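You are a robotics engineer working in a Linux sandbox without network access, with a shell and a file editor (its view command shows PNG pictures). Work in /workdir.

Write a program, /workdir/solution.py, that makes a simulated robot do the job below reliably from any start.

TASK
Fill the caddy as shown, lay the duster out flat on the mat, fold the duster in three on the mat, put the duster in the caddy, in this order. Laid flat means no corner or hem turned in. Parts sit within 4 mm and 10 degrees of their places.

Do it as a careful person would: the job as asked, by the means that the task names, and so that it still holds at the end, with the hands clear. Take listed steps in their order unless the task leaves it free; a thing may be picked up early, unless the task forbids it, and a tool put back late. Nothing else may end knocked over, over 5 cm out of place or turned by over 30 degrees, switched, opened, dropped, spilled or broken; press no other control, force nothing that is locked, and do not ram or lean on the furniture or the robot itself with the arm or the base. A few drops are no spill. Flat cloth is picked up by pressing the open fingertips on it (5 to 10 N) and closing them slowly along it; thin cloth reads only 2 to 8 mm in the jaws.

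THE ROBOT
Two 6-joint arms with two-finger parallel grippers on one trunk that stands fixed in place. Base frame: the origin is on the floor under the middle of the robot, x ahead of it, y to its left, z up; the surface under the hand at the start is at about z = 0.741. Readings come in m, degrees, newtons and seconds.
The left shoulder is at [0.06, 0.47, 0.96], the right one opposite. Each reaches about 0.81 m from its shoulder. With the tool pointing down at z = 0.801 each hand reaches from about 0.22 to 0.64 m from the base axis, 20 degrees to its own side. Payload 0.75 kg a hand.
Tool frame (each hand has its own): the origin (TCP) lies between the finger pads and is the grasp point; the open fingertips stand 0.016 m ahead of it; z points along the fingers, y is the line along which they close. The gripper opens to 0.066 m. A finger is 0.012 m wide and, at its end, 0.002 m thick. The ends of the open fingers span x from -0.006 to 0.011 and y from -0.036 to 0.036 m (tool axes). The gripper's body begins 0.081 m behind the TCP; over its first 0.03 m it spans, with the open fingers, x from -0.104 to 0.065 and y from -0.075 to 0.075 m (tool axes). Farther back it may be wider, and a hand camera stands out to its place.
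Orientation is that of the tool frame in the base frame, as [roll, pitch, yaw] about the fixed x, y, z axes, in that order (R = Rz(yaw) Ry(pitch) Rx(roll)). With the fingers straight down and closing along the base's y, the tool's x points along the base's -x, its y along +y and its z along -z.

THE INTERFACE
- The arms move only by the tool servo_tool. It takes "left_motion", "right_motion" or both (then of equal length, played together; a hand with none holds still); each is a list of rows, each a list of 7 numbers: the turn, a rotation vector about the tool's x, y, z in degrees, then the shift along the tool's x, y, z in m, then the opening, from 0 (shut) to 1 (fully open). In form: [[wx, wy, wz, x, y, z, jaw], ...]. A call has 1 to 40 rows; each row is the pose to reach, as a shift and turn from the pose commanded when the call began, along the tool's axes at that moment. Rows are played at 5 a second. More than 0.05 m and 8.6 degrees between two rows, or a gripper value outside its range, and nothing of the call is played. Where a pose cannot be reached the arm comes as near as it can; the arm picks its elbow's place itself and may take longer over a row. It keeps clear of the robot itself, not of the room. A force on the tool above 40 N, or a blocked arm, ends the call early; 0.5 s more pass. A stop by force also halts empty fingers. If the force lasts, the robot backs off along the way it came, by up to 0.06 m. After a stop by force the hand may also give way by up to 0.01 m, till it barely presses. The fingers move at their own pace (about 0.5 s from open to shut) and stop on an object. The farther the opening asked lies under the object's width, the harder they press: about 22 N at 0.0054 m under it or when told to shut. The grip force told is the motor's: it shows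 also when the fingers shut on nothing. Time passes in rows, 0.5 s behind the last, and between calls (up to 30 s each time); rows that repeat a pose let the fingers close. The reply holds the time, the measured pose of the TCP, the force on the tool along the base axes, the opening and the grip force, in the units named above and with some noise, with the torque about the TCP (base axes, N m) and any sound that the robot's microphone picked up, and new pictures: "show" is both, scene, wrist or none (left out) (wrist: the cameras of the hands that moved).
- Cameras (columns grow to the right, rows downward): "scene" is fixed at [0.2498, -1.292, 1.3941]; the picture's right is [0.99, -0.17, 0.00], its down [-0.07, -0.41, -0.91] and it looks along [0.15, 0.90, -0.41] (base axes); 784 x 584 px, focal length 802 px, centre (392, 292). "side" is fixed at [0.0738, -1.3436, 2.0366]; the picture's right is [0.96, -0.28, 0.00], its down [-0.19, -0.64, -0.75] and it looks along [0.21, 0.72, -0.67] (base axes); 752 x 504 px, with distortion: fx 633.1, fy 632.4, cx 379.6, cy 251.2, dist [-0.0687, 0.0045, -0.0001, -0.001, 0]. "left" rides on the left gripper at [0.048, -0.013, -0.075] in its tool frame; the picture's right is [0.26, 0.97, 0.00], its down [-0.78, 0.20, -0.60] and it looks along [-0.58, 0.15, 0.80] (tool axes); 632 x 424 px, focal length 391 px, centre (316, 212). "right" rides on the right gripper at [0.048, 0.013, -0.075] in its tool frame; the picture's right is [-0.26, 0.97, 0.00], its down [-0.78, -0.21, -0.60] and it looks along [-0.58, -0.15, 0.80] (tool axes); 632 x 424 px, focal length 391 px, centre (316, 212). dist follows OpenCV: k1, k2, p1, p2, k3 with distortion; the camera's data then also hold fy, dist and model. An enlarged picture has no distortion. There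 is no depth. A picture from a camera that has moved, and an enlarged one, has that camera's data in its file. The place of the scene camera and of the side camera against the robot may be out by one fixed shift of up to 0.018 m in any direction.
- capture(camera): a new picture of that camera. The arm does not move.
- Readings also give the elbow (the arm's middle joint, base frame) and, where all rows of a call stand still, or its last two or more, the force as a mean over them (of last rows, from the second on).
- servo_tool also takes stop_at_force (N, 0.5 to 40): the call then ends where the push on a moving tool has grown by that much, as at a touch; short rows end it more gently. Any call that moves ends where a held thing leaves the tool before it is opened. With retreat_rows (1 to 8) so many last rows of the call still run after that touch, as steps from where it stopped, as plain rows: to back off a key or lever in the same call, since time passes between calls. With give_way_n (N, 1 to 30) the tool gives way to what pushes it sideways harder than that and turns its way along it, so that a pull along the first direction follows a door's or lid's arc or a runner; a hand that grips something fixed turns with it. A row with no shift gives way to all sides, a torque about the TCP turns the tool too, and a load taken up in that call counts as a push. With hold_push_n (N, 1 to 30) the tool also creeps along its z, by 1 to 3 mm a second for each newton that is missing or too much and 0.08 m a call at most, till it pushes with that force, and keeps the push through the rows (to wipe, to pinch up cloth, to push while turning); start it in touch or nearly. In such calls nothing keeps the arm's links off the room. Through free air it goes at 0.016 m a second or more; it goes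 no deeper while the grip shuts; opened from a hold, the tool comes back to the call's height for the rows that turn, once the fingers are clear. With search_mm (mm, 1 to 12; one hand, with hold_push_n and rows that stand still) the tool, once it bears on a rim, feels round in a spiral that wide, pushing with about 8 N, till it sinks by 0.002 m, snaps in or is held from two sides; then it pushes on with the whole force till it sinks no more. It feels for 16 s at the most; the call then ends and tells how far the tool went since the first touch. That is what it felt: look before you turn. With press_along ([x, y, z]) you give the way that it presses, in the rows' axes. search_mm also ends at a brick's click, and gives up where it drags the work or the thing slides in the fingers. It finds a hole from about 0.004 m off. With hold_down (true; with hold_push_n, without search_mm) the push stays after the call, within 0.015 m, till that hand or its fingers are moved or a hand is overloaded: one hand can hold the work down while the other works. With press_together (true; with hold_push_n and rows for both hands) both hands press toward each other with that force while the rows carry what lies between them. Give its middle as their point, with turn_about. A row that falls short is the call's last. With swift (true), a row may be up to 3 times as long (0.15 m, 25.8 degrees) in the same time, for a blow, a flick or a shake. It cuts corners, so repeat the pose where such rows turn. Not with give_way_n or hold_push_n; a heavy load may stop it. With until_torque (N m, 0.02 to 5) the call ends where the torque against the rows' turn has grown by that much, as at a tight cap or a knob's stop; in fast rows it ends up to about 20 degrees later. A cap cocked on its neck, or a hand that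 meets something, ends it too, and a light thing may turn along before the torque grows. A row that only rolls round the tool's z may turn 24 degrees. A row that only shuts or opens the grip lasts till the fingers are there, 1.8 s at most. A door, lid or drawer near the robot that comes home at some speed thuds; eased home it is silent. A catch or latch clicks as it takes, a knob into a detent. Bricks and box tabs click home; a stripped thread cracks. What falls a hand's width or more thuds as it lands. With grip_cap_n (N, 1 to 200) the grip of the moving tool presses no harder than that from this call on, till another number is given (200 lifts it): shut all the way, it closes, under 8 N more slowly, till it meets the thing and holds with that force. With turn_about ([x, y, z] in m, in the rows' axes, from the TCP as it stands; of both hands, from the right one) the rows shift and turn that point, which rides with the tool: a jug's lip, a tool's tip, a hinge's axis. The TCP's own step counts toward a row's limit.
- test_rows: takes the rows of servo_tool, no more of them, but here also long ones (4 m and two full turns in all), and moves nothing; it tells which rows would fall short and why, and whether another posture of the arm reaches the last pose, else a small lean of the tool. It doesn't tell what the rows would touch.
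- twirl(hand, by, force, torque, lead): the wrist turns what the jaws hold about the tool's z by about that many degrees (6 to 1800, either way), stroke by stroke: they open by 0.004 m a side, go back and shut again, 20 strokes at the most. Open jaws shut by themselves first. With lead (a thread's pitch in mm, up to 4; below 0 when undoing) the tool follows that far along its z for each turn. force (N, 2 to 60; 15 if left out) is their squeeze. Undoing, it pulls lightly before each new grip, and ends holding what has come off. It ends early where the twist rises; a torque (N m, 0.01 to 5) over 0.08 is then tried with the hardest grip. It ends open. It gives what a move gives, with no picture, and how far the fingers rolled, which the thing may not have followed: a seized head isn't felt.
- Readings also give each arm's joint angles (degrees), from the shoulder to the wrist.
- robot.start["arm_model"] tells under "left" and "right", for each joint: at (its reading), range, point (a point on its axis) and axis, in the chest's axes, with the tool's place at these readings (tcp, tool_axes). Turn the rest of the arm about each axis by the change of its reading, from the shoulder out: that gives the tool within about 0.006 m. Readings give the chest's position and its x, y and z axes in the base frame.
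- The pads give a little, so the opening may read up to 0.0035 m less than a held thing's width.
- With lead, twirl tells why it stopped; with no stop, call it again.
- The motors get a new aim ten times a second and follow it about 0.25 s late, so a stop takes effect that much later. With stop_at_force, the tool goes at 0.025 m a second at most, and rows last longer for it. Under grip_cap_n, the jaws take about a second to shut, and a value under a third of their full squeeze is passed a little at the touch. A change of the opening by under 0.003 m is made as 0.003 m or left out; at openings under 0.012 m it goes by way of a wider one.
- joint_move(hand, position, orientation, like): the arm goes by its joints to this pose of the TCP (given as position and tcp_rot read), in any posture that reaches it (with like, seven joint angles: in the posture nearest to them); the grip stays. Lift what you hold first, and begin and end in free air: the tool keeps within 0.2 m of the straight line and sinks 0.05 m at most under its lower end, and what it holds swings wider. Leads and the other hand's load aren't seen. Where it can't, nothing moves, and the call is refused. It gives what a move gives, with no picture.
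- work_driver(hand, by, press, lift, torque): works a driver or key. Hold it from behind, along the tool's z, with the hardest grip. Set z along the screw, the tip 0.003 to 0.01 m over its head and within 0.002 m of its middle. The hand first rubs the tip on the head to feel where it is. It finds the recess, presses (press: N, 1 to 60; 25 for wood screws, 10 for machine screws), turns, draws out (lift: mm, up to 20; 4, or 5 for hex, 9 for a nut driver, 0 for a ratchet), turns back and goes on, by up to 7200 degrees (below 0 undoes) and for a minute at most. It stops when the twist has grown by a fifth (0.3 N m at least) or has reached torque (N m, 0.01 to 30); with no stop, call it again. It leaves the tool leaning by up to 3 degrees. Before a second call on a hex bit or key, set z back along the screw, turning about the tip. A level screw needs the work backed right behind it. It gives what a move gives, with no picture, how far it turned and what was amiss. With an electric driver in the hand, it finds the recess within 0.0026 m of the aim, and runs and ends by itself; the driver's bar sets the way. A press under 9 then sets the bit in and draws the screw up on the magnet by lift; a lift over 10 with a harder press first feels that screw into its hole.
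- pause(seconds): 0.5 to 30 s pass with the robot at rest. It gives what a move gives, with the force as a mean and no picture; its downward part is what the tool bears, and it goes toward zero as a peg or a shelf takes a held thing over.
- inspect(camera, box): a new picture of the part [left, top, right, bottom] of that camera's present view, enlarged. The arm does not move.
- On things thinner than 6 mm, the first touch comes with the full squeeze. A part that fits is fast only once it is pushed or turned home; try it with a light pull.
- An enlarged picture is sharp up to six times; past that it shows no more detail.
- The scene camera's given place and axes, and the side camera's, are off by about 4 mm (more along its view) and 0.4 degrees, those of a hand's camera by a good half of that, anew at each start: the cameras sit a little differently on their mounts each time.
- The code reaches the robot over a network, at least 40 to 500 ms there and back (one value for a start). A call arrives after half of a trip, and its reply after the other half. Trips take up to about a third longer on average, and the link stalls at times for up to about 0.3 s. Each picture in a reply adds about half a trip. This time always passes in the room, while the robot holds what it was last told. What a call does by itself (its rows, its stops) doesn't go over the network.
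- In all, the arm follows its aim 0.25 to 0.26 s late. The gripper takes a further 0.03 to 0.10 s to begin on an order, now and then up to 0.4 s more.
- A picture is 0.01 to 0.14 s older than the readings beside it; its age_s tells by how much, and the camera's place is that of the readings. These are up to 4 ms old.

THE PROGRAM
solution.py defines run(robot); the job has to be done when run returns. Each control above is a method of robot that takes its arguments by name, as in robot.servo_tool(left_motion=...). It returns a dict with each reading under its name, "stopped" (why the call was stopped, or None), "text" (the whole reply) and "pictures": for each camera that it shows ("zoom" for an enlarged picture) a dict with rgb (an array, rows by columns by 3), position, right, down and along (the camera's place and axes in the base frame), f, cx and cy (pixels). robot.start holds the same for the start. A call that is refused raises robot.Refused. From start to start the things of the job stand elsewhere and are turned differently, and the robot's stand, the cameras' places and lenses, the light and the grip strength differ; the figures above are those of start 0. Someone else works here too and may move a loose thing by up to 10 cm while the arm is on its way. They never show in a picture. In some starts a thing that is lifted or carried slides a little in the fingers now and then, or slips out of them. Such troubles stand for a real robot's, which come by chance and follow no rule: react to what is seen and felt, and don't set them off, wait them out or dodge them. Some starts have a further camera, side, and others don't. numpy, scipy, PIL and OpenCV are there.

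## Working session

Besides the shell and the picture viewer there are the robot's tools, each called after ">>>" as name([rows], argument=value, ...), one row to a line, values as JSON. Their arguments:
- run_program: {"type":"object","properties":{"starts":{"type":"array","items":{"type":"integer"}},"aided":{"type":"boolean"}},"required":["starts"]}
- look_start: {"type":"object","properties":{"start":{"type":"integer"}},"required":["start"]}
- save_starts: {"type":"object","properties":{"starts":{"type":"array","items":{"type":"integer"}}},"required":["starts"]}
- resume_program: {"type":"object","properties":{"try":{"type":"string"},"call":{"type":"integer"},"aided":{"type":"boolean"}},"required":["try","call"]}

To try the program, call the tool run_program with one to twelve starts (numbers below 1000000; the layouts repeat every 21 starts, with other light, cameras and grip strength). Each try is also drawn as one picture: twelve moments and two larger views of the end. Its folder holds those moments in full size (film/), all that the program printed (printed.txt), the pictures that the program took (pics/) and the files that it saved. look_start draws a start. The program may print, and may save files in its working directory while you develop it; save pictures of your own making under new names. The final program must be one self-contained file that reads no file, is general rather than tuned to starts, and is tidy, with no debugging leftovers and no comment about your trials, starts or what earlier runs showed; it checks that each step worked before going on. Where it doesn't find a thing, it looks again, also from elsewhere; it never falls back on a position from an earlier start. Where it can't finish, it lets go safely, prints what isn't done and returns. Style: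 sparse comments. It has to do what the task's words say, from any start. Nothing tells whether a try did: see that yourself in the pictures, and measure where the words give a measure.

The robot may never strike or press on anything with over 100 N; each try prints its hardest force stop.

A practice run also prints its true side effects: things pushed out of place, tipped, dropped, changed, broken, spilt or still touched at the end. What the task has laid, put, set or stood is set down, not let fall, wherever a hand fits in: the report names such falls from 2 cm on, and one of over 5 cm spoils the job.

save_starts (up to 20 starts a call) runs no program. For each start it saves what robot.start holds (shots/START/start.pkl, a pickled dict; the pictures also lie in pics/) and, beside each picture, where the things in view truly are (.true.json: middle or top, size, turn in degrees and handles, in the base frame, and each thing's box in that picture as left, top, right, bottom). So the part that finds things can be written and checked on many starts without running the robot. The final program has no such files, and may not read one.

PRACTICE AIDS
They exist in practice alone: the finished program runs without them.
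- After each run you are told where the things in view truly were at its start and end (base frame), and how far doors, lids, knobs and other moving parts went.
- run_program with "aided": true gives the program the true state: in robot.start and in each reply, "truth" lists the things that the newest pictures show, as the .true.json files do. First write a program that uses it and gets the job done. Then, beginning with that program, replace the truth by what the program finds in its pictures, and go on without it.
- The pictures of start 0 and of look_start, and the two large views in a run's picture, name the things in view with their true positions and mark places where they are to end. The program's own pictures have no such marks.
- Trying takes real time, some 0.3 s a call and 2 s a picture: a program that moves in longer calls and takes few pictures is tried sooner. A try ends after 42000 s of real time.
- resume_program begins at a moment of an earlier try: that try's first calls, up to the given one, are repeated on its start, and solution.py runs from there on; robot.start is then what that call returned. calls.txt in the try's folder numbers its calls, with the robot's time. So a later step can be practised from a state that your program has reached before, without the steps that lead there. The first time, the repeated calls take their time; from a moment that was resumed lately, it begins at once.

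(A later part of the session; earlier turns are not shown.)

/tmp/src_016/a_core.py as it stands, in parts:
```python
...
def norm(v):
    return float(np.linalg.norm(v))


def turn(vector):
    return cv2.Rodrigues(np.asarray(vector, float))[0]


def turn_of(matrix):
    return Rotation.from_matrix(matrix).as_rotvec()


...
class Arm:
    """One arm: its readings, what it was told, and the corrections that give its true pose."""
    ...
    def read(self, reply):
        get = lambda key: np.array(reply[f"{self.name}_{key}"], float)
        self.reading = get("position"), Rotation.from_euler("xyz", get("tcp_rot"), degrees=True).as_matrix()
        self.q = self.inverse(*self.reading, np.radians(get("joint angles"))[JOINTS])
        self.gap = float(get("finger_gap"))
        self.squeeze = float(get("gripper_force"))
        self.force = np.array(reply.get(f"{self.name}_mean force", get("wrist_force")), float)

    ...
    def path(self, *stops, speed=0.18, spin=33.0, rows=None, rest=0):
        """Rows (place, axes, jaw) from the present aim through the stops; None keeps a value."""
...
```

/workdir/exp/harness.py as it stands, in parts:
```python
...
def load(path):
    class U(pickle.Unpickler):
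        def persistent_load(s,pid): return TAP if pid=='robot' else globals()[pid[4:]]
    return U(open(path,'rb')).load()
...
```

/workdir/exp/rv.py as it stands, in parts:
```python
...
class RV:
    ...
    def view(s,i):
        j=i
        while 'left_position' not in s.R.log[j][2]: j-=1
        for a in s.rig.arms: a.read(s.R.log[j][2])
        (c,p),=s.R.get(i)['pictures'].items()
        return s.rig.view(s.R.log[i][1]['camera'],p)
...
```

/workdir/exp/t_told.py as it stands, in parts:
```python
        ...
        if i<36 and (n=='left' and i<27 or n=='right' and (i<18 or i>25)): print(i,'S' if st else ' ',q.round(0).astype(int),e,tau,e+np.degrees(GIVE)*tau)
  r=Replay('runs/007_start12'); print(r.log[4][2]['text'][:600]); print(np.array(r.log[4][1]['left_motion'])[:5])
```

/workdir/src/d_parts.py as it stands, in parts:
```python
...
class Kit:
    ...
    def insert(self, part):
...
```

View /tmp/m.png

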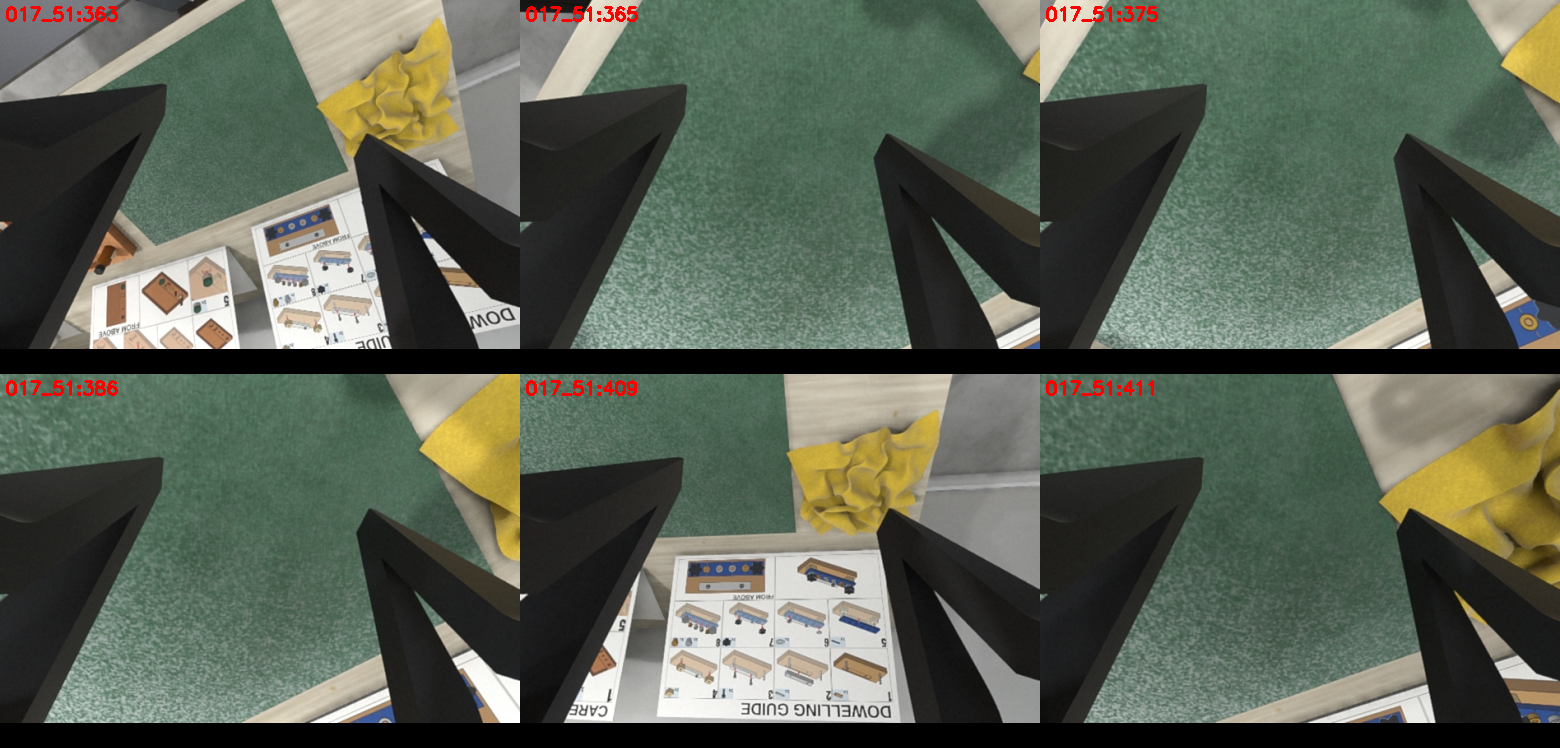

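```bash
cd /workdir && cat exp/t_lag.py; python3 - <<'E'
import sys; sys.path.insert(0,'exp')
from rv import *
r=RV('017_51'); L=M.Arm('left',r.R.start)
told=L.reading
for i,(n,kw,rep) in enumerate(r.R.log[:390]):
    if 'left_position' not in rep: continue
    L.read(rep)
    if 'left_motion' in kw:
        y=np.array(kw['left_motion'][-1]); told=(told[0]+told[1]@y[3:6],told[1]@M.turn(np.radians(y[:3])))
        d=told[0]-L.reading[0]
        if rep['stopped'] or np.linalg.norm(d)>0.025 or i>340: print(i,len(kw['left_motion']),L.reading[0],(d*1e3).round(),np.degrees(M.turn_of(told[1]@L.reading[1].T)).round(1),np.round(rep['left_joint angles']),rep['stopped'],rep['text'][:120].replace('\n','|'))
        if rep['stopped']: told=L.reading
    elif rep['stopped']: print(i,'other',rep['stopped'])
E
```

```text
import sys; sys.path.insert(0,'/workdir/exp'); from rv import *
import re
for run in sys.argv[1:]:
    r=RV(run); a=r.rig.right; log=r.R.log; a.read(log[0][2]); told=a.reading; out={}
    for i,(n,kw,rep) in enumerate(log):
        if n!='servo_tool': continue
        if 'right_motion' in kw:
            y=np.array(kw['right_motion'][-1]); told=(told[0]+told[1]@y[3:6],told[1]@M.turn(np.radians(y[:3])))
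        a.read(rep)
        if rep['stopped'] and 'right_motion' in kw: told=a.reading
        out[i]=(np.degrees(a.inverse(*told,a.q)),np.degrees(a.q),a.pose[0][2],a.force[2])
    L=[l for l in open(r.d+'/notes.txt') if 'TRY' in l and ' IN ' in l and ' P ' in l]
    for l in L[::2]:
        i=int(l[1:].split()[0]); n=l.count(' d(')+3
        print(l.split()[3],' '.join('%.2f/%.2f'%(out[k][1][1]-out[k-1 if k-1 in out else k][1][1],out[k][0][1]-out[k][1][1]) for k in range(i-n,i)),'| elbow',' '.join('%.2f'%(out[k][0][2]-out[k][1][2]) for k in range(i-n,i)))
360 15 [0.2857 0.2983 1.0316] [-17.  64. -70.] [ -3.2 -12.1  35.7] [ 36.  -6.   0. 103.   2.  96.   0.] None time: 420.8|left_position: [0.2857, 0.2983, 1.0316]|left_tcp_rot: [-178.5, -13.0, 144.3]|left_wrist_force: [8.5, -7.3, 3
362 7 [0.2565 0.2697 1.2117] [-25.  48. -76.] [ -2.8 -11.1  35.1] [ 44.  -6.   0.  67.   3. 121.   1.] None time: 423.6|left_position: [0.2565, 0.2697, 1.2117]|left_tcp_rot: [-177.4, -1.9, 135.6]|left_wrist_force: [-5.7, 8.2, -1
364 12 [0.3563 0.158  0.8841] [ 84. 130. -43.] [ -3.  -11.9  34.9] [ 45.  28.   0.  84.   3.  79. -19.] None time: 426.9|left_position: [0.3563, 0.158, 0.8841]|left_tcp_rot: [-173.1, -10.3, 116.7]|left_wrist_force: [-9.8, 9.8, 0.
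366 2 [0.3644 0.1576 0.8973] [ 78. 137. -27.] [ -3.7 -13.   35.6] [ 44.  28.   0.  82.   3.  82. -19.] None time: 428.1|left_position: [0.3644, 0.1576, 0.8973]|left_tcp_rot: [-173.6, -10.2, 117.0]|left_wrist_force: [-3.2, 1.2, -
367 9 [0.268  0.2724 1.2057] [-34.  55. -70.] [ -3.3 -12.3  35.6] [ 42.  -7.   0.  69.   3. 118.   1.] None time: 430.7|left_position: [0.268, 0.2724, 1.2057]|left_tcp_rot: [-177.5, -0.4, 137.9]|left_wrist_force: [-1.6, -0.3, -7
369 12 [0.3647 0.1658 0.8884] [ 77. 134. -43.] [ -2.8 -11.5  35. ] [ 44.  26.   0.  86.   2.  77. -19.] None time: 434.0|left_position: [0.3647, 0.1658, 0.8884]|left_tcp_rot: [-175.0, -8.4, 117.0]|left_wrist_force: [-4.9, 6.2, 1.
371 2 [0.3711 0.1652 0.9024] [ 72. 139. -27.] [ -3.6 -13.   35.6] [ 43.  27.   0.  83.   2.  80. -19.] None time: 435.2|left_position: [0.3711, 0.1652, 0.9024]|left_tcp_rot: [-174.8, -8.5, 117.8]|left_wrist_force: [-2.1, 1.9, -5
372 9 [0.2708 0.2764 1.2036] [-36.  57. -70.] [ -3.4 -12.4  35.4] [ 40.  -8.   0.  71.   3. 116.   2.] None time: 437.8|left_position: [0.2708, 0.2764, 1.2036]|left_tcp_rot: [-177.1, 1.1, 140.6]|left_wrist_force: [-1.0, -0.2, -8
374 12 [0.3692 0.1695 0.8928] [ 73. 136. -43.] [ -2.8 -11.6  34.8] [ 43.  25.   0.  87.   2.  75. -17.] None time: 441.1|left_position: [0.3692, 0.1695, 0.8928]|left_tcp_rot: [-175.8, -7.0, 120.3]|left_wrist_force: [-9.2, 9.7, -0
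376 6 [0.3791 0.142  0.8279] [ 96. 148. -41.] [ -2.6 -11.   35.2] [ 45.  35.   0.  85.   3.  67. -15.] None time: 443.1|left_position: [0.3791, 0.142, 0.8279]|left_tcp_rot: [-176.1, -5.9, 121.3]|left_wrist_force: [2.7, -2.2, 3.1
377 4 [0.4747 0.2523 0.7768] [ 27. 188. -33.] [ -2.3 -11.6  35.8] [28. 39.  0. 88.  0. 55. -3.] None time: 444.5|left_position: [0.4747, 0.2523, 0.7768]|left_tcp_rot: [-179.8, -1.7, 149.5]|left_wrist_force: [-5.1, 2.3, 3.
378 1 [0.4742 0.2687 0.7741] [ 18. 184. -17.] [ -3.  -13.1  35.4] [26. 38.  0. 91.  1. 52. -3.] None time: 445.3|left_position: [0.4742, 0.2687, 0.7741]|left_tcp_rot: [-179.5, -1.1, 151.4]|left_wrist_force: [12.8, -5.8, -
379 5 [0.376  0.1676 0.7921] [ 93. 141. -35.] [ -3.1 -12.   35. ] [ 43.  36.   0.  90.   2.  63. -13.] None time: 446.9|left_position: [0.376, 0.1676, 0.7921]|left_tcp_rot: [-176.4, -8.5, 124.3]|left_wrist_force: [-6.6, 7.1, -0.
380 1 [0.3754 0.168  0.7907] [ 91. 142. -39.] [ -2.7 -11.3  35.2] [ 43.  36.   0.  90.   2.  63. -14.] None time: 447.7|left_position: [0.3754, 0.168, 0.7907]|left_tcp_rot: [-176.5, -8.4, 124.1]|left_wrist_force: [5.5, -5.0, 2.1
381 1 [0.3746 0.1694 0.7896] [ 88. 141. -43.] [ -2.4 -10.9  35.2] [ 43.  36.   0.  90.   2.  63. -14.] None time: 448.5|left_position: [0.3746, 0.1694, 0.7896]|left_tcp_rot: [-176.5, -8.7, 124.1]|left_wrist_force: [2.1, -2.6, 3.
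382 4 [0.3719 0.1734 0.7848] [ 88. 139. -44.] [ -2.7 -10.9  35.3] [ 43.  37.   0.  91.   1.  63. -13.] None time: 450.2|left_position: [0.3719, 0.1734, 0.7848]|left_tcp_rot: [-176.8, -9.6, 123.9]|left_wrist_force: [2.7, -2.8, 3.
383 3 [0.383  0.1574 0.8131] [ 94. 148. -20.] [ -3.8 -13.2  35.3] [ 43.  36.   0.  86.   2.  66. -14.] None time: 451.4|left_position: [0.383, 0.1574, 0.8131]|left_tcp_rot: [-176.2, -7.4, 124.2]|left_wrist_force: [-1.5, -0.2, -7
384 1 [0.3894 0.1515 0.8328] [ 91. 152. -18.] [ -3.8 -13.2  35.5] [ 43.  35.   0.  84.   2.  69. -14.] None time: 452.2|left_position: [0.3894, 0.1515, 0.8328]|left_tcp_rot: [-176.2, -6.7, 124.1]|left_wrist_force: [-2.4, 0.5, -6
385 3 [0.3884 0.1868 0.8843] [ 55. 146. -30.] [ -3.2 -12.4  35.4] [ 40.  26.   0.  88.   1.  73. -15.] None time: 453.4|left_position: [0.3884, 0.1868, 0.8843]|left_tcp_rot: [-177.1, -6.7, 125.2]|left_wrist_force: [10.2, -11.0, 
387 6 [0.3945 0.1681 0.8178] [ 80. 151. -41.] [ -2.5 -10.9  35.1] [ 42.  34.   0.  88.   2.  65. -14.] None time: 455.5|left_position: [0.3945, 0.1681, 0.8178]|left_tcp_rot: [-177.2, -5.9, 125.2]|left_wrist_force: [2.6, -2.4, 5.
388 4 [0.475  0.2581 0.774 ] [ 25. 187. -31.] [ -2.6 -11.9  35.8] [27. 39.  0. 88. -0. 55. -3.] None time: 457.1|left_position: [0.475, 0.2581, 0.774]|left_tcp_rot: [179.9, -2.3, 149.5]|left_wrist_force: [-12.4, 5.2, 4.0]
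389 1 [0.4821 0.2697 0.7789] [ 13. 189. -16.] [ -2.9 -13.3  35.5] [25. 38.  0. 90.  1. 53. -5.] None time: 457.9|left_position: [0.4821, 0.2697, 0.7789]|left_tcp_rot: [-179.1, -0.3, 150.7]|left_wrist_force: [13.6, -6.5, -
```

```bash
cd /workdir && python3 - <<'E'
import sys; sys.path.insert(0,'exp')
from rv import *
r=RV('017_51'); L=M.Arm('left',r.R.start)
last=None
for i,(n,kw,rep) in enumerate(r.R.log[:361]):
    if 'left_position' not in rep: continue
    q=np.round(rep['left_joint angles'])
    if i>200 and (last is None or np.abs(q-last).max()>1): print(i,list(kw),rep['left_position'],rep['left_tcp_rot'],q,rep['stopped'])
    last=q
print(r.R.log[360][2]['text'][:1500]); print(np.round(r.R.log[360][1]['left_motion'],3))
E
grep -n -B6 -A1 'checkpoint filled' runs/017_start51/notes.txt | cut -c1-200
```

```text
210 ['left_motion'] [0.2833, 0.4332, 0.8605] [-178.5, 0.1, 140.3] [  8.  -9.   0. 142.   2.  48. -33.] None
212 ['left_motion'] [0.3027, 0.4181, 0.8052] [-178.8, -0.2, 141.5] [ 11.   5.   0. 142.   2.  35. -28.] None
215 ['left_motion'] [0.3015, 0.4172, 0.8779] [-178.7, -0.8, 141.6] [ 12.  -8.   0. 137.   1.  53. -27.] None
218 ['left_motion', 'right_motion'] [0.2248, 0.394, 1.0722] [-179.0, -7.5, 159.8] [ 23. -29.   0. 115.   1. 101.   3.] None
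220 ['left_motion'] [0.2747, 0.3627, 0.8602] [-178.8, -0.6, 131.5] [ 26.  -7.   0. 140.   1.  48. -23.] None
222 ['left_motion'] [0.2933, 0.3461, 0.8046] [-179.0, -0.5, 131.2] [ 27.   7.   0. 138.   1.  36. -22.] None
224 ['left_motion'] [0.2927, 0.3463, 0.7762] [-179.4, -0.6, 131.0] [ 28.  13.   0. 139.   1.  29. -22.] None
226 ['left_motion'] [0.2901, 0.347, 0.8222] [-178.9, -1.0, 131.0] [ 28.   4.   0. 138.   1.  40. -22.] None
227 ['left_motion'] [0.3343, 0.0066, 0.7834] [179.4, -1.7, 150.2] [59. 51.  0. 63.  0. 68. 29.] None
230 ['left_motion'] [0.3348, 0.003, 0.7979] [-179.9, -1.0, 150.2] [59. 50.  0. 62.  1. 69. 29.] None
231 ['left_motion'] [0.3344, 0.003, 0.8524] [-179.9, -1.0, 150.1] [59. 45.  0. 60.  1. 76. 29.] None
232 ['left_motion'] [0.2665, 0.3591, 0.9587] [-179.3, -1.3, 179.7] [ 27. -19.   0. 130.   1.  70.  26.] None
282 ['left_motion'] [0.3425, 0.3585, 0.8616] [-178.9, -0.7, 158.8] [ 21.   4.   0. 127.   1.  50.  -1.] None
284 ['left_motion'] [0.3682, 0.3503, 0.803] [-179.0, -0.7, 158.7] [ 21.  16.   0. 124.   2.  41.  -2.] None
287 ['left_motion'] [0.3662, 0.3514, 0.776] [-179.4, -0.8, 158.4] [ 21.  20.   0. 125.   1.  36.  -2.] None
289 ['left_motion'] [0.3641, 0.3537, 0.7997] [-179.4, -1.4, 158.1] [ 21.  16.   0. 125.   1.  41.  -2.] None
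290 ['left_motion'] [0.3346, 0.0076, 0.7825] [-179.9, -1.6, 119.7] [59. 50.  0. 64.  0. 68. -1.] None
293 ['left_motion'] [0.3349, 0.0019, 0.7997] [-179.4, -0.9, 119.7] [59. 50.  0. 62.  1. 70. -1.] None
294 ['left_motion'] [0.3343, 0.001, 0.8545] [-179.3, -0.7, 119.6] [59. 45.  0. 59.  1. 76. -1.] None
295 ['left_motion'] [0.2664, 0.3584, 0.9592] [-179.0, -0.9, 179.7] [ 27. -20.   0. 130.   1.  70.  26.] None
305 ['left_motion', 'right_motion'] [0.2255, 0.3907, 1.0725] [-178.1, -8.1, 159.2] [ 23. -28.   0. 115.   2. 101.   3.] None
307 ['left_motion', 'right_motion'] [0.3042, 0.2296, 1.1115] [-177.6, -27.5, 102.7] [ 50.  14.   0.  66. -12. 125. -31.] None
360 ['left_motion', 'right_motion'] [0.2857, 0.2983, 1.0316] [-178.5, -13.0, 144.3] [ 36.  -6.   0. 103.   2.  96.   0.] None
time: 420.8
left_position: [0.2857, 0.2983, 1.0316]
left_tcp_rot: [-178.5, -13.0, 144.3]
left_wrist_force: [8.5, -7.3, 3.4]
left_moment: [0.17, 0.15, -0.04]
left_finger_gap: 0.0638
left_gripper_force: 0.1
left_joint angles: [36.1, -5.5, 0.0, 102.8, 1.6, 95.7, 0.5]
left_elbow: [0.0851, 0.452, 1.2637]
right_position: [0.3613, -0.3609, 1.1435]
right_tcp_rot: [180.0, -19.3, -156.6]
right_wrist_force: [-13.7, -4.4, -9.8]
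right_moment: [0.16, -0.2, 0.01]
right_finger_gap: 0.0638
right_gripper_force: 0.0
right_joint angles: [20.5, 7.5, 0.0, 66.6, -1.2, 125.2, -3.5]
right_elbow: [0.152, -0.436, 1.2499]
right hand out of reach, approached as far as the arm can: row 8 (row 8: joint 5 at its end (1 is at the shoulder); short by 0.008 m and 1.0 degrees)
left joints allow a turn about the tool's z of: [170.0, -170.0]
right joints allow a turn about the tool's z of: [170.0, -170.0]
chest position: [0.0001, 0.0003, 0.96]
chest axes: [[1.0, 0.0, 0.0], [0.0, 1.0, 0.0], [0.0, 0.0, 1.0]]
[[  1.112  -2.027  -2.934   0.006  -0.      0.005   1.   ]
 [  2.224  -4.053  -5.869   0.011  -0.001   0.011   1.   ]
 [  4.623  -6.162 -11.226   0.014  -0.001   0.026   1.   ]
 [  6.835  -8.24  -16.675   0.017  -0.001   0.042   1.   ]
 [  8.858 -10.276 -22.214   0.02   -0.001   0.057   1.   ]
 [ 10.689 -12.257 -27.838   0.024  -0.001   0.073   1.   ]
 [ 12.328 -14.172 -33.544   0.027  -0.      0.088   1.   ]
 [ 13.771 -16.008 -39.329   0.03   -0.      0.104   1.   ]
 [ 15.007 -17.784 -45.191   0.033   0.      0.119   1.   ]
 [ 16.03  -19.503 -51.127   0.037   0.      0.135   1.   ]
 [ 16.854 -21.107 -57.13    0.04    0.001   0.15    1.   ]
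 [ 16.962 -22.455 -63.203   0.045   0.002   0.166   1.   ]
 [ 17.373 -23.803 -69.299   0.049   0.002   0.181   1.   ]
 [ 17.579 -24.994 -75.448   0.052   0.002   0.197   1.   ]
 [ 17.579 -24.994 -75.448   0.052   0.002   0.197   1.   ]]
131-[335 t=397] carried right p [0.3301 -0.25 0.8253] err [0.5 -0. -0.2] [-0.3 -0.1 0.5] F [10. 8.6 -4.3] gap 0.0448 20.8
132-[336 t=397] local caddy 0.64 [-3. -0.8 0. 1.4] ('TRUE', ([-0., 2.]), 'z', -1, 0.793, 'tilt', 1, '')
133-[354 t=414] TRY beeswa 0.0 IN 15.4 f8(-2.4,6.7,12.1|2) f8(-0.7,6.3,9.0|4) f8(-0.3,6.2,5.6|5) d8(-0.2,6.1,3.9|4) d8(0.1,6.2,1.9|5) d8(0.3,6.3,0.5|6) d8(0.3,6.3,-1.0|4) d8(1.4,7.0,-2.3|5) d8(0.6,6.6
134-[359 t=418] after 0.23 [-1.8 -5. ] ('TRUE', ([-1., 6.]), 'z', 0, 0.754, 'tilt', 0, '')
135-[359 t=418] view right 3.6
136-[361 t=421] caddy 0.66 [0.4374 -0.3806 0.77 -3.2 ] [0.4389 -0.3758 0.77 -4.4 ]
137:[361 t=421] checkpoint filled
138-[361 t=421] view left -3.0
```

```bash
cd /workdir && python3 - <<'E'
import pickle,glob,re,collections,numpy as np
C=collections.Counter(); keys=collections.Counter()
for f in sorted(glob.glob('runs/01[0-9]_start*/log.pkl')):
    try: log=pickle.load(open(f,'rb'))
    except Exception as e: continue
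    for i,(n,kw,r) in enumerate(log):
        for l in r.get('text','').split('\n'):
            if not re.match(r'(time|left_|right_|chest|(left|right) joints allow|picture|truth)',l):
                C[re.sub(r'[-\d.]+','#',l)[:170]]+=1
                if 'reach' in l: print(f[5:17],i,len(kw.get('left_motion',kw.get('right_motion',[]))),l[:200])
        for k in r: keys[k]+=1
for k,v in C.most_common(25): print(v,k)
print(keys)
print(log[0][2]['arm_model']['left']['range'])
E
```

```text
013_start22/ 91 4 left hand out of reach, approached as far as the arm can: row 4 (row 4: the arm would meet the other arm; short by 0.013 m and 1.0 degrees)
013_start22/ 96 7 left hand out of reach, approached as far as the arm can: row 5 (row 5: the arm would meet the other arm; short by 0.005 m and 0.0 degrees)
016_start1/l 101 10 right hand out of reach, approached as far as the arm can: row 7 (row 7: joint 5 at its end (1 is at the shoulder); short by 0.011 m and 1.0 degrees)
017_start44/ 416 14 right hand out of reach, approached as far as the arm can: row 13 (row 13: joint 5 at its end (1 is at the shoulder); short by 0.012 m and 3.0 degrees)
017_start45/ 383 8 right hand out of reach, approached as far as the arm can: row 7 (row 7: joint 5 at its end (1 is at the shoulder); short by 0.03 m and 4.0 degrees)
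017_start47/ 394 8 right hand out of reach, approached as far as the arm can: row 7 (row 7: joint 5 at its end (1 is at the shoulder); short by 0.008 m and 1.0 degrees)
017_start47/ 418 2 left hand out of reach, approached as far as the arm can: row 1 (row 1: the arm would meet the robot's body; short by 0.006 m and 0.0 degrees)
017_start47/ 419 1 left hand out of reach, approached as far as the arm can: row 1 (row 1: the arm would meet the robot's body; short by 0.004 m and 1.0 degrees)
017_start47/ 420 1 left hand out of reach, approached as far as the arm can: row 1 (row 1: the arm would meet the robot's body; short by 0.005 m and 1.0 degrees)
017_start47/ 421 4 left hand out of reach, approached as far as the arm can: row 1 (row 1: the arm would meet the robot's body; short by 0.005 m and 1.0 degrees)
017_start47/ 429 2 left hand out of reach, approached as far as the arm can: row 2 (row 2: the arm would meet the robot's body; short by 0.006 m and 0.0 degrees)
017_start47/ 430 1 left hand out of reach, approached as far as the arm can: row 1 (row 1: the arm would meet the robot's body; short by 0.006 m and 1.0 degrees)
017_start47/ 431 1 left hand out of reach, approached as far as the arm can: row 1 (row 1: the arm would meet the robot's body; short by 0.005 m and 1.0 degrees)
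017_start47/ 432 4 left hand out of reach, approached as far as the arm can: row 1 (row 1: the arm would meet the robot's body; short by 0.006 m and 1.0 degrees)
017_start47/ 440 2 left hand out of reach, approached as far as the arm can: row 2 (row 2: the arm would meet the robot's body; short by 0.008 m and 0.0 degrees)
017_start47/ 441 1 left hand out of reach, approached as far as the arm can: row 1 (row 1: the arm would meet the robot's body; short by 0.005 m and 1.0 degrees)
017_start47/ 442 1 left hand out of reach, approached as far as the arm can: row 1 (row 1: the arm would meet the robot's body; short by 0.007 m and 1.0 degrees)
017_start47/ 443 4 left hand out of reach, approached as far as the arm can: row 1 (row 1: the arm would meet the robot's body; short by 0.006 m and 1.0 degrees)
017_start51/ 360 15 right hand out of reach, approached as far as the arm can: row 8 (row 8: joint 5 at its end (1 is at the shoulder); short by 0.008 m and 1.0 degrees)
2878 taken
144 # times; it has an f, cx and cy of its own
50 stops so far: #, the hardest at # N
23 stopped in row # (right hand): the held thing left the tool; the commanded pose is now the measured one
21 stopped in row # (left hand): the held thing left the tool; the commanded pose is now the measured one
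12 left hand out of reach, approached as far as the arm can: row # (row #: the arm would meet the robot's body; short by # m and # degrees)
6 stopped in row # (left hand): the force on the tool passed its limit at # N (the readings are from after the stop) (hand on the other arm); the commanded pose is now the 
6 the right tool went since the first touch: [#, #, #]
5 heard: thud
5 right hand out of reach, approached as far as the arm can: row # (row #: joint # at its end (# is at the shoulder); short by # m and # degrees)
3 stopped in row # (right hand): the force on the tool passed its limit at # N (the readings are from after the stop) (hand on the other arm); the commanded pose is now the
3 stopped in row # (right hand): it sank and bears again, or is held from two sides; the commanded pose is now the measured one
2 left hand out of reach, approached as far as the arm can: row # (row #: the arm would meet the other arm; short by # m and # degrees)
2 stopped in row # (right hand): the force on the tool passed its limit at # N (the readings are from after the stop); the commanded pose is now the measured one
1 stopped in row # (left hand): the force on the tool passed its limit at # N (the readings are from after the stop); the commanded pose is now the measured one
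Counter({'stopped': 14639, 'text': 14639, 'truth': 14639, 'pictures': 14639, 'wall': 14639, 'time': 11617, 'left_position': 11617, 'left_tcp_rot': 11617, 'left_wrist_force': 11617, 'left_moment': 11617, 'left_finger_gap': 11617, 'left_gripper_force': 11617, 'left_joint angles': 11617, 'left_elbow': 11617, 'right_position': 11617, 'right_tcp_rot': 11617, 'right_wrist_force': 11617, 'right_moment': 11617, 'right_finger_gap': 11617, 'right_gripper_force': 11617, 'right_joint angles': 11617, 'right_elbow': 11617, 'chest position': 11617, 'chest axes': 11617, "right joints allow a turn about the tool's z of": 9145, "left joints allow a turn about the tool's z of": 5177, 'taken': 2878, 'left_mean force': 836, 'right_mean force': 836, 'arm_model': 72, 'stops so far': 50, '1.66 times; it has an f, cx and cy of its own': 20, 'stopped in row 2 (right hand)': 14, 'left hand out of reach, approached as far as the arm can': 14, '1.63 times; it has an f, cx and cy of its own': 13, '1.52 times; it has an f, cx and cy of its own': 12, 'stopped in row 2 (left hand)': 10, 'stopped in row 3 (left hand)': 10, 'stopped in row 3 (right hand)': 9, '2.28 times; it has an f, cx and cy of its own': 7, '1.44 times; it has an f, cx and cy of its own': 7, '1.67 times; it has an f, cx and cy of its own': 7, '1.19 times; it has an f, cx and cy of its own': 7, '1.59 times; it has an f, cx and cy of its own': 7, '1.76 times; it has an f, cx and cy of its own': 7, '1.77 times; it has an f, cx and cy of its own': 7, '2.31 times; it has an f, cx and cy of its own': 6, '2.34 times; it has an f, cx and cy of its own': 6, 'the right tool went since the first touch': 6, '1.87 times; it has an f, cx and cy of its own': 5, 'heard': 5, '1.46 times; it has an f, cx and cy of its own': 5, 'right hand out of reach,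 approached as far as the arm can': 5, '1.29 times; it has an f, cx and cy of its own': 5, '1.93 times; it has an f, cx and cy of its own': 4, 'stopped in row 4 (right hand)': 3, '1.62 times; it has an f, cx and cy of its own': 3, 'stopped in row 5 (left hand)': 3, '2.10 times; it has an f, cx and cy of its own': 3, '1.50 times; it has an f, cx and cy of its own': 3, '2.26 times; it has an f, cx and cy of its own': 3, '1.95 times; it has an f, cx and cy of its own': 2, '1.85 times; it has an f, cx and cy of its own': 2, '1.84 times; it has an f, cx and cy of its own': 2, 'stopped in row 1 (left hand)': 1, 'stopped in row 6 (right hand)': 1, 'stopped in row 13 (left hand)': 1, 'stopped in row 4 (left hand)': 1, 'stopped in row 7 (left hand)': 1, 'stopped in row 12 (left hand)': 1, 'stopped in row 5 (right hand)': 1, 'stopped in row 12 (right hand)': 1, 'stopped in row 7 (right hand)': 1, 'stopped in row 1 (right hand)': 1, '1.65 times; it has an f, cx and cy of its own': 1})
[[-175.0, 175.0], [-104.0, 70.0], [0.0, 0.0], [2.0, 178.0], [-175.0, 175.0], [-105.0, 126.0], [-175.0, 175.0]]
```

```bash
cd /workdir && python3 - <<'E'
import sys; sys.path.insert(0,'exp')
from rv import *
import re
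for run,c in (('017_45',383),('017_51',360),('017_44',416)):
  r=RV(run)
  for name in ('right','left'):
    A=M.Arm(name,r.R.start); told=A.reading; out=[]
    for i,(n,kw,rep) in enumerate(r.R.log[:c+14]):
        if name+'_position' not in rep: continue
        A.read(rep)
        if name+'_motion' in kw:
            m=re.search(r'out of reach.*?row (\d+)',rep['text']); k=int(m[1])-1 if m else -1
            y=np.array(kw[name+'_motion'][k]); told=(told[0]+told[1]@y[3:6],told[1]@M.turn(np.radians(y[:3])))
            if i>=c-6: out.append((i,((told[0]-A.reading[0])*1e3).round().astype(int).tolist(),np.degrees(M.turn_of(told[1]@A.reading[1].T)).round(1).tolist()))
            if rep['stopped']: told=A.reading
    print(run,name,out[:9])
E
```

```text
017_45 right [(378, [-1, -5, -4], [-0.9, 0.5, 0.2]), (379, [5, 0, 5], [0.0, -1.1, 0.0]), (380, [4, 0, 5], [-0.1, -1.2, 0.0]), (381, [-3, -2, 1], [-0.4, -0.5, 0.1]), (383, [11, -1, 25], [-0.5, 3.7, -1.2]), (385, [-1, -3, 34], [-0.3, 2.7, -1.1])]
017_45 left [(383, [1, 3, 1], [0.4, 0.4, 0.2]), (385, [2, -1, 0], [0.4, 0.3, -0.1]), (387, [2, 0, -2], [0.2, 0.1, 0.2]), (389, [-2, 1, -6], [0.5, 0.4, 0.1]), (390, [-3, 2, -11], [0.6, 0.5, 0.3]), (391, [-2, 5, -11], [0.6, 0.7, 0.4]), (392, [5, -1, 13], [-0.4, -1.6, 0.2]), (393, [-2, -1, -2], [-0.2, 0.2, -0.1]), (394, [-4, 3, -9], [0.2, 0.8, -0.3])]
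017_51 right [(355, [-5, -8, -7], [-1.4, 1.1, -0.3]), (356, [6, 0, 7], [0.3, -1.1, -0.1]), (357, [4, 0, 7], [0.1, -0.8, -0.2]), (358, [-2, -1, 1], [-0.2, -0.5, -0.2]), (360, [4, -1, 7], [-1.2, 0.9, 0.8]), (362, [-1, -4, 9], [-0.9, -0.1, 0.4]), (366, [1, -4, 13], [-0.8, -0.2, 0.8]), (367, [2, -3, 14], [-0.8, -0.1, 1.0]), (371, [3, -4, 13], [-0.7, -0.1, 0.7])]
017_51 left [(360, [-2, 3, 2], [-0.6, -0.1, 0.5]), (362, [4, -1, 1], [0.0, 0.7, -0.2]), (364, [0, -3, -2], [-0.5, 0.1, -0.4]), (366, [3, -2, 13], [-1.4, -0.8, 0.4]), (367, [-1, 3, 6], [-0.8, -0.2, 0.3]), (369, [1, -3, -3], [-0.2, 0.4, -0.3]), (371, [3, -2, 12], [-1.3, -0.8, 0.4]), (372, [0, 3, 6], [-1.0, -0.3, 0.2])]
017_44 right [(410, [4, 0, 2], [-0.9, -0.4, -0.4]), (412, [-4, -4, -4], [-1.2, 0.8, 0.3]), (413, [-4, -4, -5], [-1.0, 0.9, 0.1]), (414, [0, -4, 2], [-0.7, -0.8, 0.1]), (415, [6, -3, 7], [-0.5, -1.3, -0.1]), (416, [4, 1, 13], [-0.6, 1.5, 3.5])]
017_44 left [(416, [-1, 1, 0], [-0.1, 0.1, 0.4])]
```

```bash
cd /workdir && python3 - <<'E'
import glob,re,numpy as np,ast
np.set_printoptions(linewidth=200,suppress=True)
for d in sorted(glob.glob('runs/01[67]_start*')):
    L=open(d+'/notes.txt').read().split('\n'); 
    idx=[i for i,l in enumerate(L) if 'checkpoint flat' in l]
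    if not idx: continue
    i=idx[0]; C=lambda l:np.array(ast.literal_eval(re.search(r'\[\[.*\]\]',l)[0]))*1e3
    f=C(L[i-1]); out=[]
    def st(c): return 'rot%+.1f farx%.0f fary%+.0f neary%+.0f dx%+.0f'%(np.degrees(np.arctan2(-(c[3,0]-c[2,0]),c[3,1]-c[2,1])),c[2:,0].mean(),c[2:,1].mean(),c[:2,1].mean(),c[0,0]-c[1,0])
    out.append(st(f)); n=0
    for l in L[i:]:
        if ' pinch ' in l: n+=1
        if 'pinched' in l: out.append(f'n{n} '+st(C(l)))
        if 'pulled' in l: out.append(st(C(l)))
        if 'folded duster' in l: c=C(l); out.append('nearx%.0f'%c[:2,0].mean()); break
    print(d[5:].replace('_start','_'),' | '.join(out))
E
```

```text
017_42 rot+0.2 farx602 fary-12 neary+2 dx-10 | n2 rot+2.2 farx580 fary+7 neary+0 dx-18 | rot+2.7 farx528 fary+7 neary-3 dx-7 | nearx451
017_43 rot+0.4 farx556 fary+4 neary+2 dx+0 | n1 rot+1.2 farx537 fary+9 neary+2 dx-1 | rot+2.9 farx530 fary+14 neary+0 dx-5 | nearx455
017_44 rot+2.9 farx549 fary+15 neary+2 dx-2 | n1 rot+2.7 farx534 fary+14 neary+1 dx-4 | rot+3.5 farx532 fary+15 neary+1 dx-4 | nearx446
017_45 rot+1.2 farx556 fary+12 neary+6 dx-7 | n1 rot+1.6 farx546 fary+16 neary+8 dx-6 | rot+2.9 farx542 fary+17 neary+2 dx+0 | nearx462
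017_46 rot+2.9 farx600 fary+52 neary+50 dx-2 | n1 rot+2.4 farx584 fary+60 neary+50 dx-5 | rot+4.1 farx540 fary+64 neary+48 dx-4 | nearx490
017_48 rot+1.4 farx550 fary+5 neary+2 dx-5 | n1 rot+1.4 farx532 fary+10 neary+2 dx-6 | rot+3.9 farx524 fary+18 neary+0 dx-7 | nearx444
017_49 rot+0.6 farx596 fary+2 neary+3 dx-3 | n1 rot-0.4 farx578 fary-0 neary+2 dx-3 | rot+2.5 farx539 fary+7 neary-2 dx-9 | nearx458
017_50 rot+4.1 farx600 fary+6 neary-0 dx-7 | n1 rot+2.7 farx588 fary+13 neary-2 dx-12 | rot+3.5 farx536 fary+20 neary+2 dx-6 | nearx454
017_58 rot+0.8 farx652 fary+2 neary+2 dx-3 | n1 rot-0.2 farx636 fary+6 neary-2 dx-5 | rot+0.6 farx536 fary+7 neary+2 dx+2 | nearx452
017_59 rot-0.6 farx606 fary-20 neary-6 dx+2 | n2 rot+1.2 farx581 fary-18 neary-13 dx-14 | rot-3.1 farx532 fary-28 neary-2 dx+2 | nearx456
```

```bash
cd /workdir && python3 - <<'E'
import pickle,glob,re,collections,numpy as np
for f in sorted(glob.glob('runs/0[01][0-9]_start*/log.pkl')):
    try: log=pickle.load(open(f,'rb'))
    except Exception as e: continue
    out=[]
    for i,(n,kw,r) in enumerate(log):
        t=r.get('text','')
        if 'left the tool' in t or 'thud' in t:
            m=re.search(r'row (\d+) \((\w+)',t); h=m[2] if m else ('left' if 'left_motion' in kw else 'right'); rows=kw.get(h+'_motion',[[0]*7])
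            pg=[x[2][h+'_finger_gap'] for x in log[:i] if h+'_finger_gap' in x[2]][-1]
            out.append(f"{i}{h[0]}{'T' if 'thud' in t else ''}:r{m[1] if m else ''}/{len(rows)} g{pg*1e3:.1f}>{r[h+'_finger_gap']*1e3:.1f} z{r[h+'_position'][2]:.2f} j{rows[-1][6]:.1f}")
    if out: print(f[5:17],' | '.join(out))
E
grep -l -i 'slid\|slip' runs/*/printed.txt runs/*/calls.txt | head
```

```text
Traceback (most recent call last):
  File "<stdin>", line 6, in <module>
ValueError: too many values to unpack (expected 3)
```

```bash
cd /workdir && python3 - <<'E'
import pickle,glob,re,collections,numpy as np
for f in sorted(glob.glob('runs/0[01][0-9]_start*/log.pkl')):
    try: log=pickle.load(open(f,'rb'))
    except Exception as e: continue
    if len(log[0])!=3: continue
    out=[]
    for i,(n,kw,r) in enumerate(log):
        t=r.get('text','')
        if 'left the tool' in t or 'thud' in t:
            m=re.search(r'row (\d+) \((\w+)',t); h=m[2] if m else ('left' if 'left_motion' in kw else 'right'); rows=kw.get(h+'_motion',[[0]*7])
            pg=[x[2][h+'_finger_gap'] for x in log[:i] if h+'_finger_gap' in x[2]][-1]
            out.append(f"{i}{h[0]}{'T' if 'thud' in t else ''}:r{m[1] if m else ''}/{len(rows)} g{pg*1e3:.1f}>{r[h+'_finger_gap']*1e3:.1f} z{r[h+'_position'][2]:.2f}")
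    if out: print(f[5:17],' | '.join(out))
E
grep -l -i 'slid\|slip' runs/*/printed.txt runs/*/calls.txt | head
```

```text
008_start0/l 26l:r1/3 g30.1>15.4 z0.76
008_start4/l 36r:r4/6 g39.9>12.9 z0.76
009_start2/l 67l:r4/16 g3.7>0.0 z0.79 | 77l:r4/16 g4.8>0.0 z0.79
010_start1/l 50r:r3/4 g27.4>7.1 z0.76
010_start2/l 49r:r4/9 g4.6>0.0 z0.79
010_start3/l 36r:r4/17 g5.9>0.0 z0.80 | 50r:r3/4 g28.1>6.2 z0.76
010_start4/l 36l:r5/18 g5.8>0.0 z0.83
012_start0/l 53l:r2/2 g0.0>0.0 z0.79 | 70lT:r/8 g39.9>3.8 z0.76 | 104r:r6/8 g22.0>13.6 z0.76
012_start19/ 74l:r2/4 g39.3>22.2 z0.76 | 86l:r3/4 g39.6>14.7 z0.76 | 112r:r2/2 g0.0>0.0 z0.80 | 123r:r2/2 g0.0>0.0 z0.80 | 132lT:r/4 g21.3>5.7 z0.76
012_start21/ 73l:r3/4 g40.3>12.6 z0.76 | 95r:r3/4 g39.6>14.8 z0.76 | 109r:r2/2 g0.0>0.0 z0.80 | 125lT:r/3 g1.4>22.3 z0.76 | 133l:r3/3 g0.0>0.0 z0.80
012_start40/ 72l:r2/2 g0.0>0.0 z0.80 | 98l:r2/2 g1.4>0.0 z0.80 | 111l:r2/2 g0.0>0.0 z0.80 | 124r:r2/2 g0.0>0.0 z0.80 | 139l:r2/2 g0.0>0.0 z0.80 | 149r:r3/3 g0.0>0.0 z0.80
012_start42/ 52lT:r/4 g29.5>1.4 z0.76 | 55r:r2/2 g0.0>0.0 z0.80 | 65r:r3/4 g29.2>15.1 z0.76 | 117r:r3/3 g0.0>0.0 z0.80
012_start61/ 55l:r2/2 g8.2>0.0 z0.80 | 69l:r2/2 g0.0>0.0 z0.80 | 97l:r2/2 g8.2>0.0 z0.80 | 102lT:r/2 g39.5>40.0 z0.79 | 135r:r2/2 g0.0>0.0 z0.80 | 150r:r2/2 g0.0>0.0 z0.80
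013_start15/ 102l:r2/2 g9.0>0.0 z0.78
013_start19/ 38r:r2/2 g6.9>0.0 z0.78
013_start2/l 112r:r2/2 g1.8>0.7 z0.77
013_start40/ 37r:r2/2 g0.0>0.0 z0.78 | 132r:r2/2 g5.5>0.0 z0.78 | 152r:r2/3 g49.9>16.8 z0.76
014_start15/ 43l:r3/3 g0.0>0.0 z0.77 | 50l:r3/3 g0.0>0.0 z0.77
014_start6/l 67r:r2/2 g0.0>0.0 z0.77
014_start82/ 94l:r3/3 g0.0>0.0 z0.77
016_start1/l 61l:r3/3 g5.3>0.0 z0.77
016_start39/ 444r:r7/11 g44.7>0.0 z0.83
017_start42/ 428l:r3/3 g0.0>0.0 z0.77
017_start49/ 456l:r3/3 g6.7>0.0 z0.77
017_start59/ 427l:r3/3 g0.0>0.0 z0.77
```

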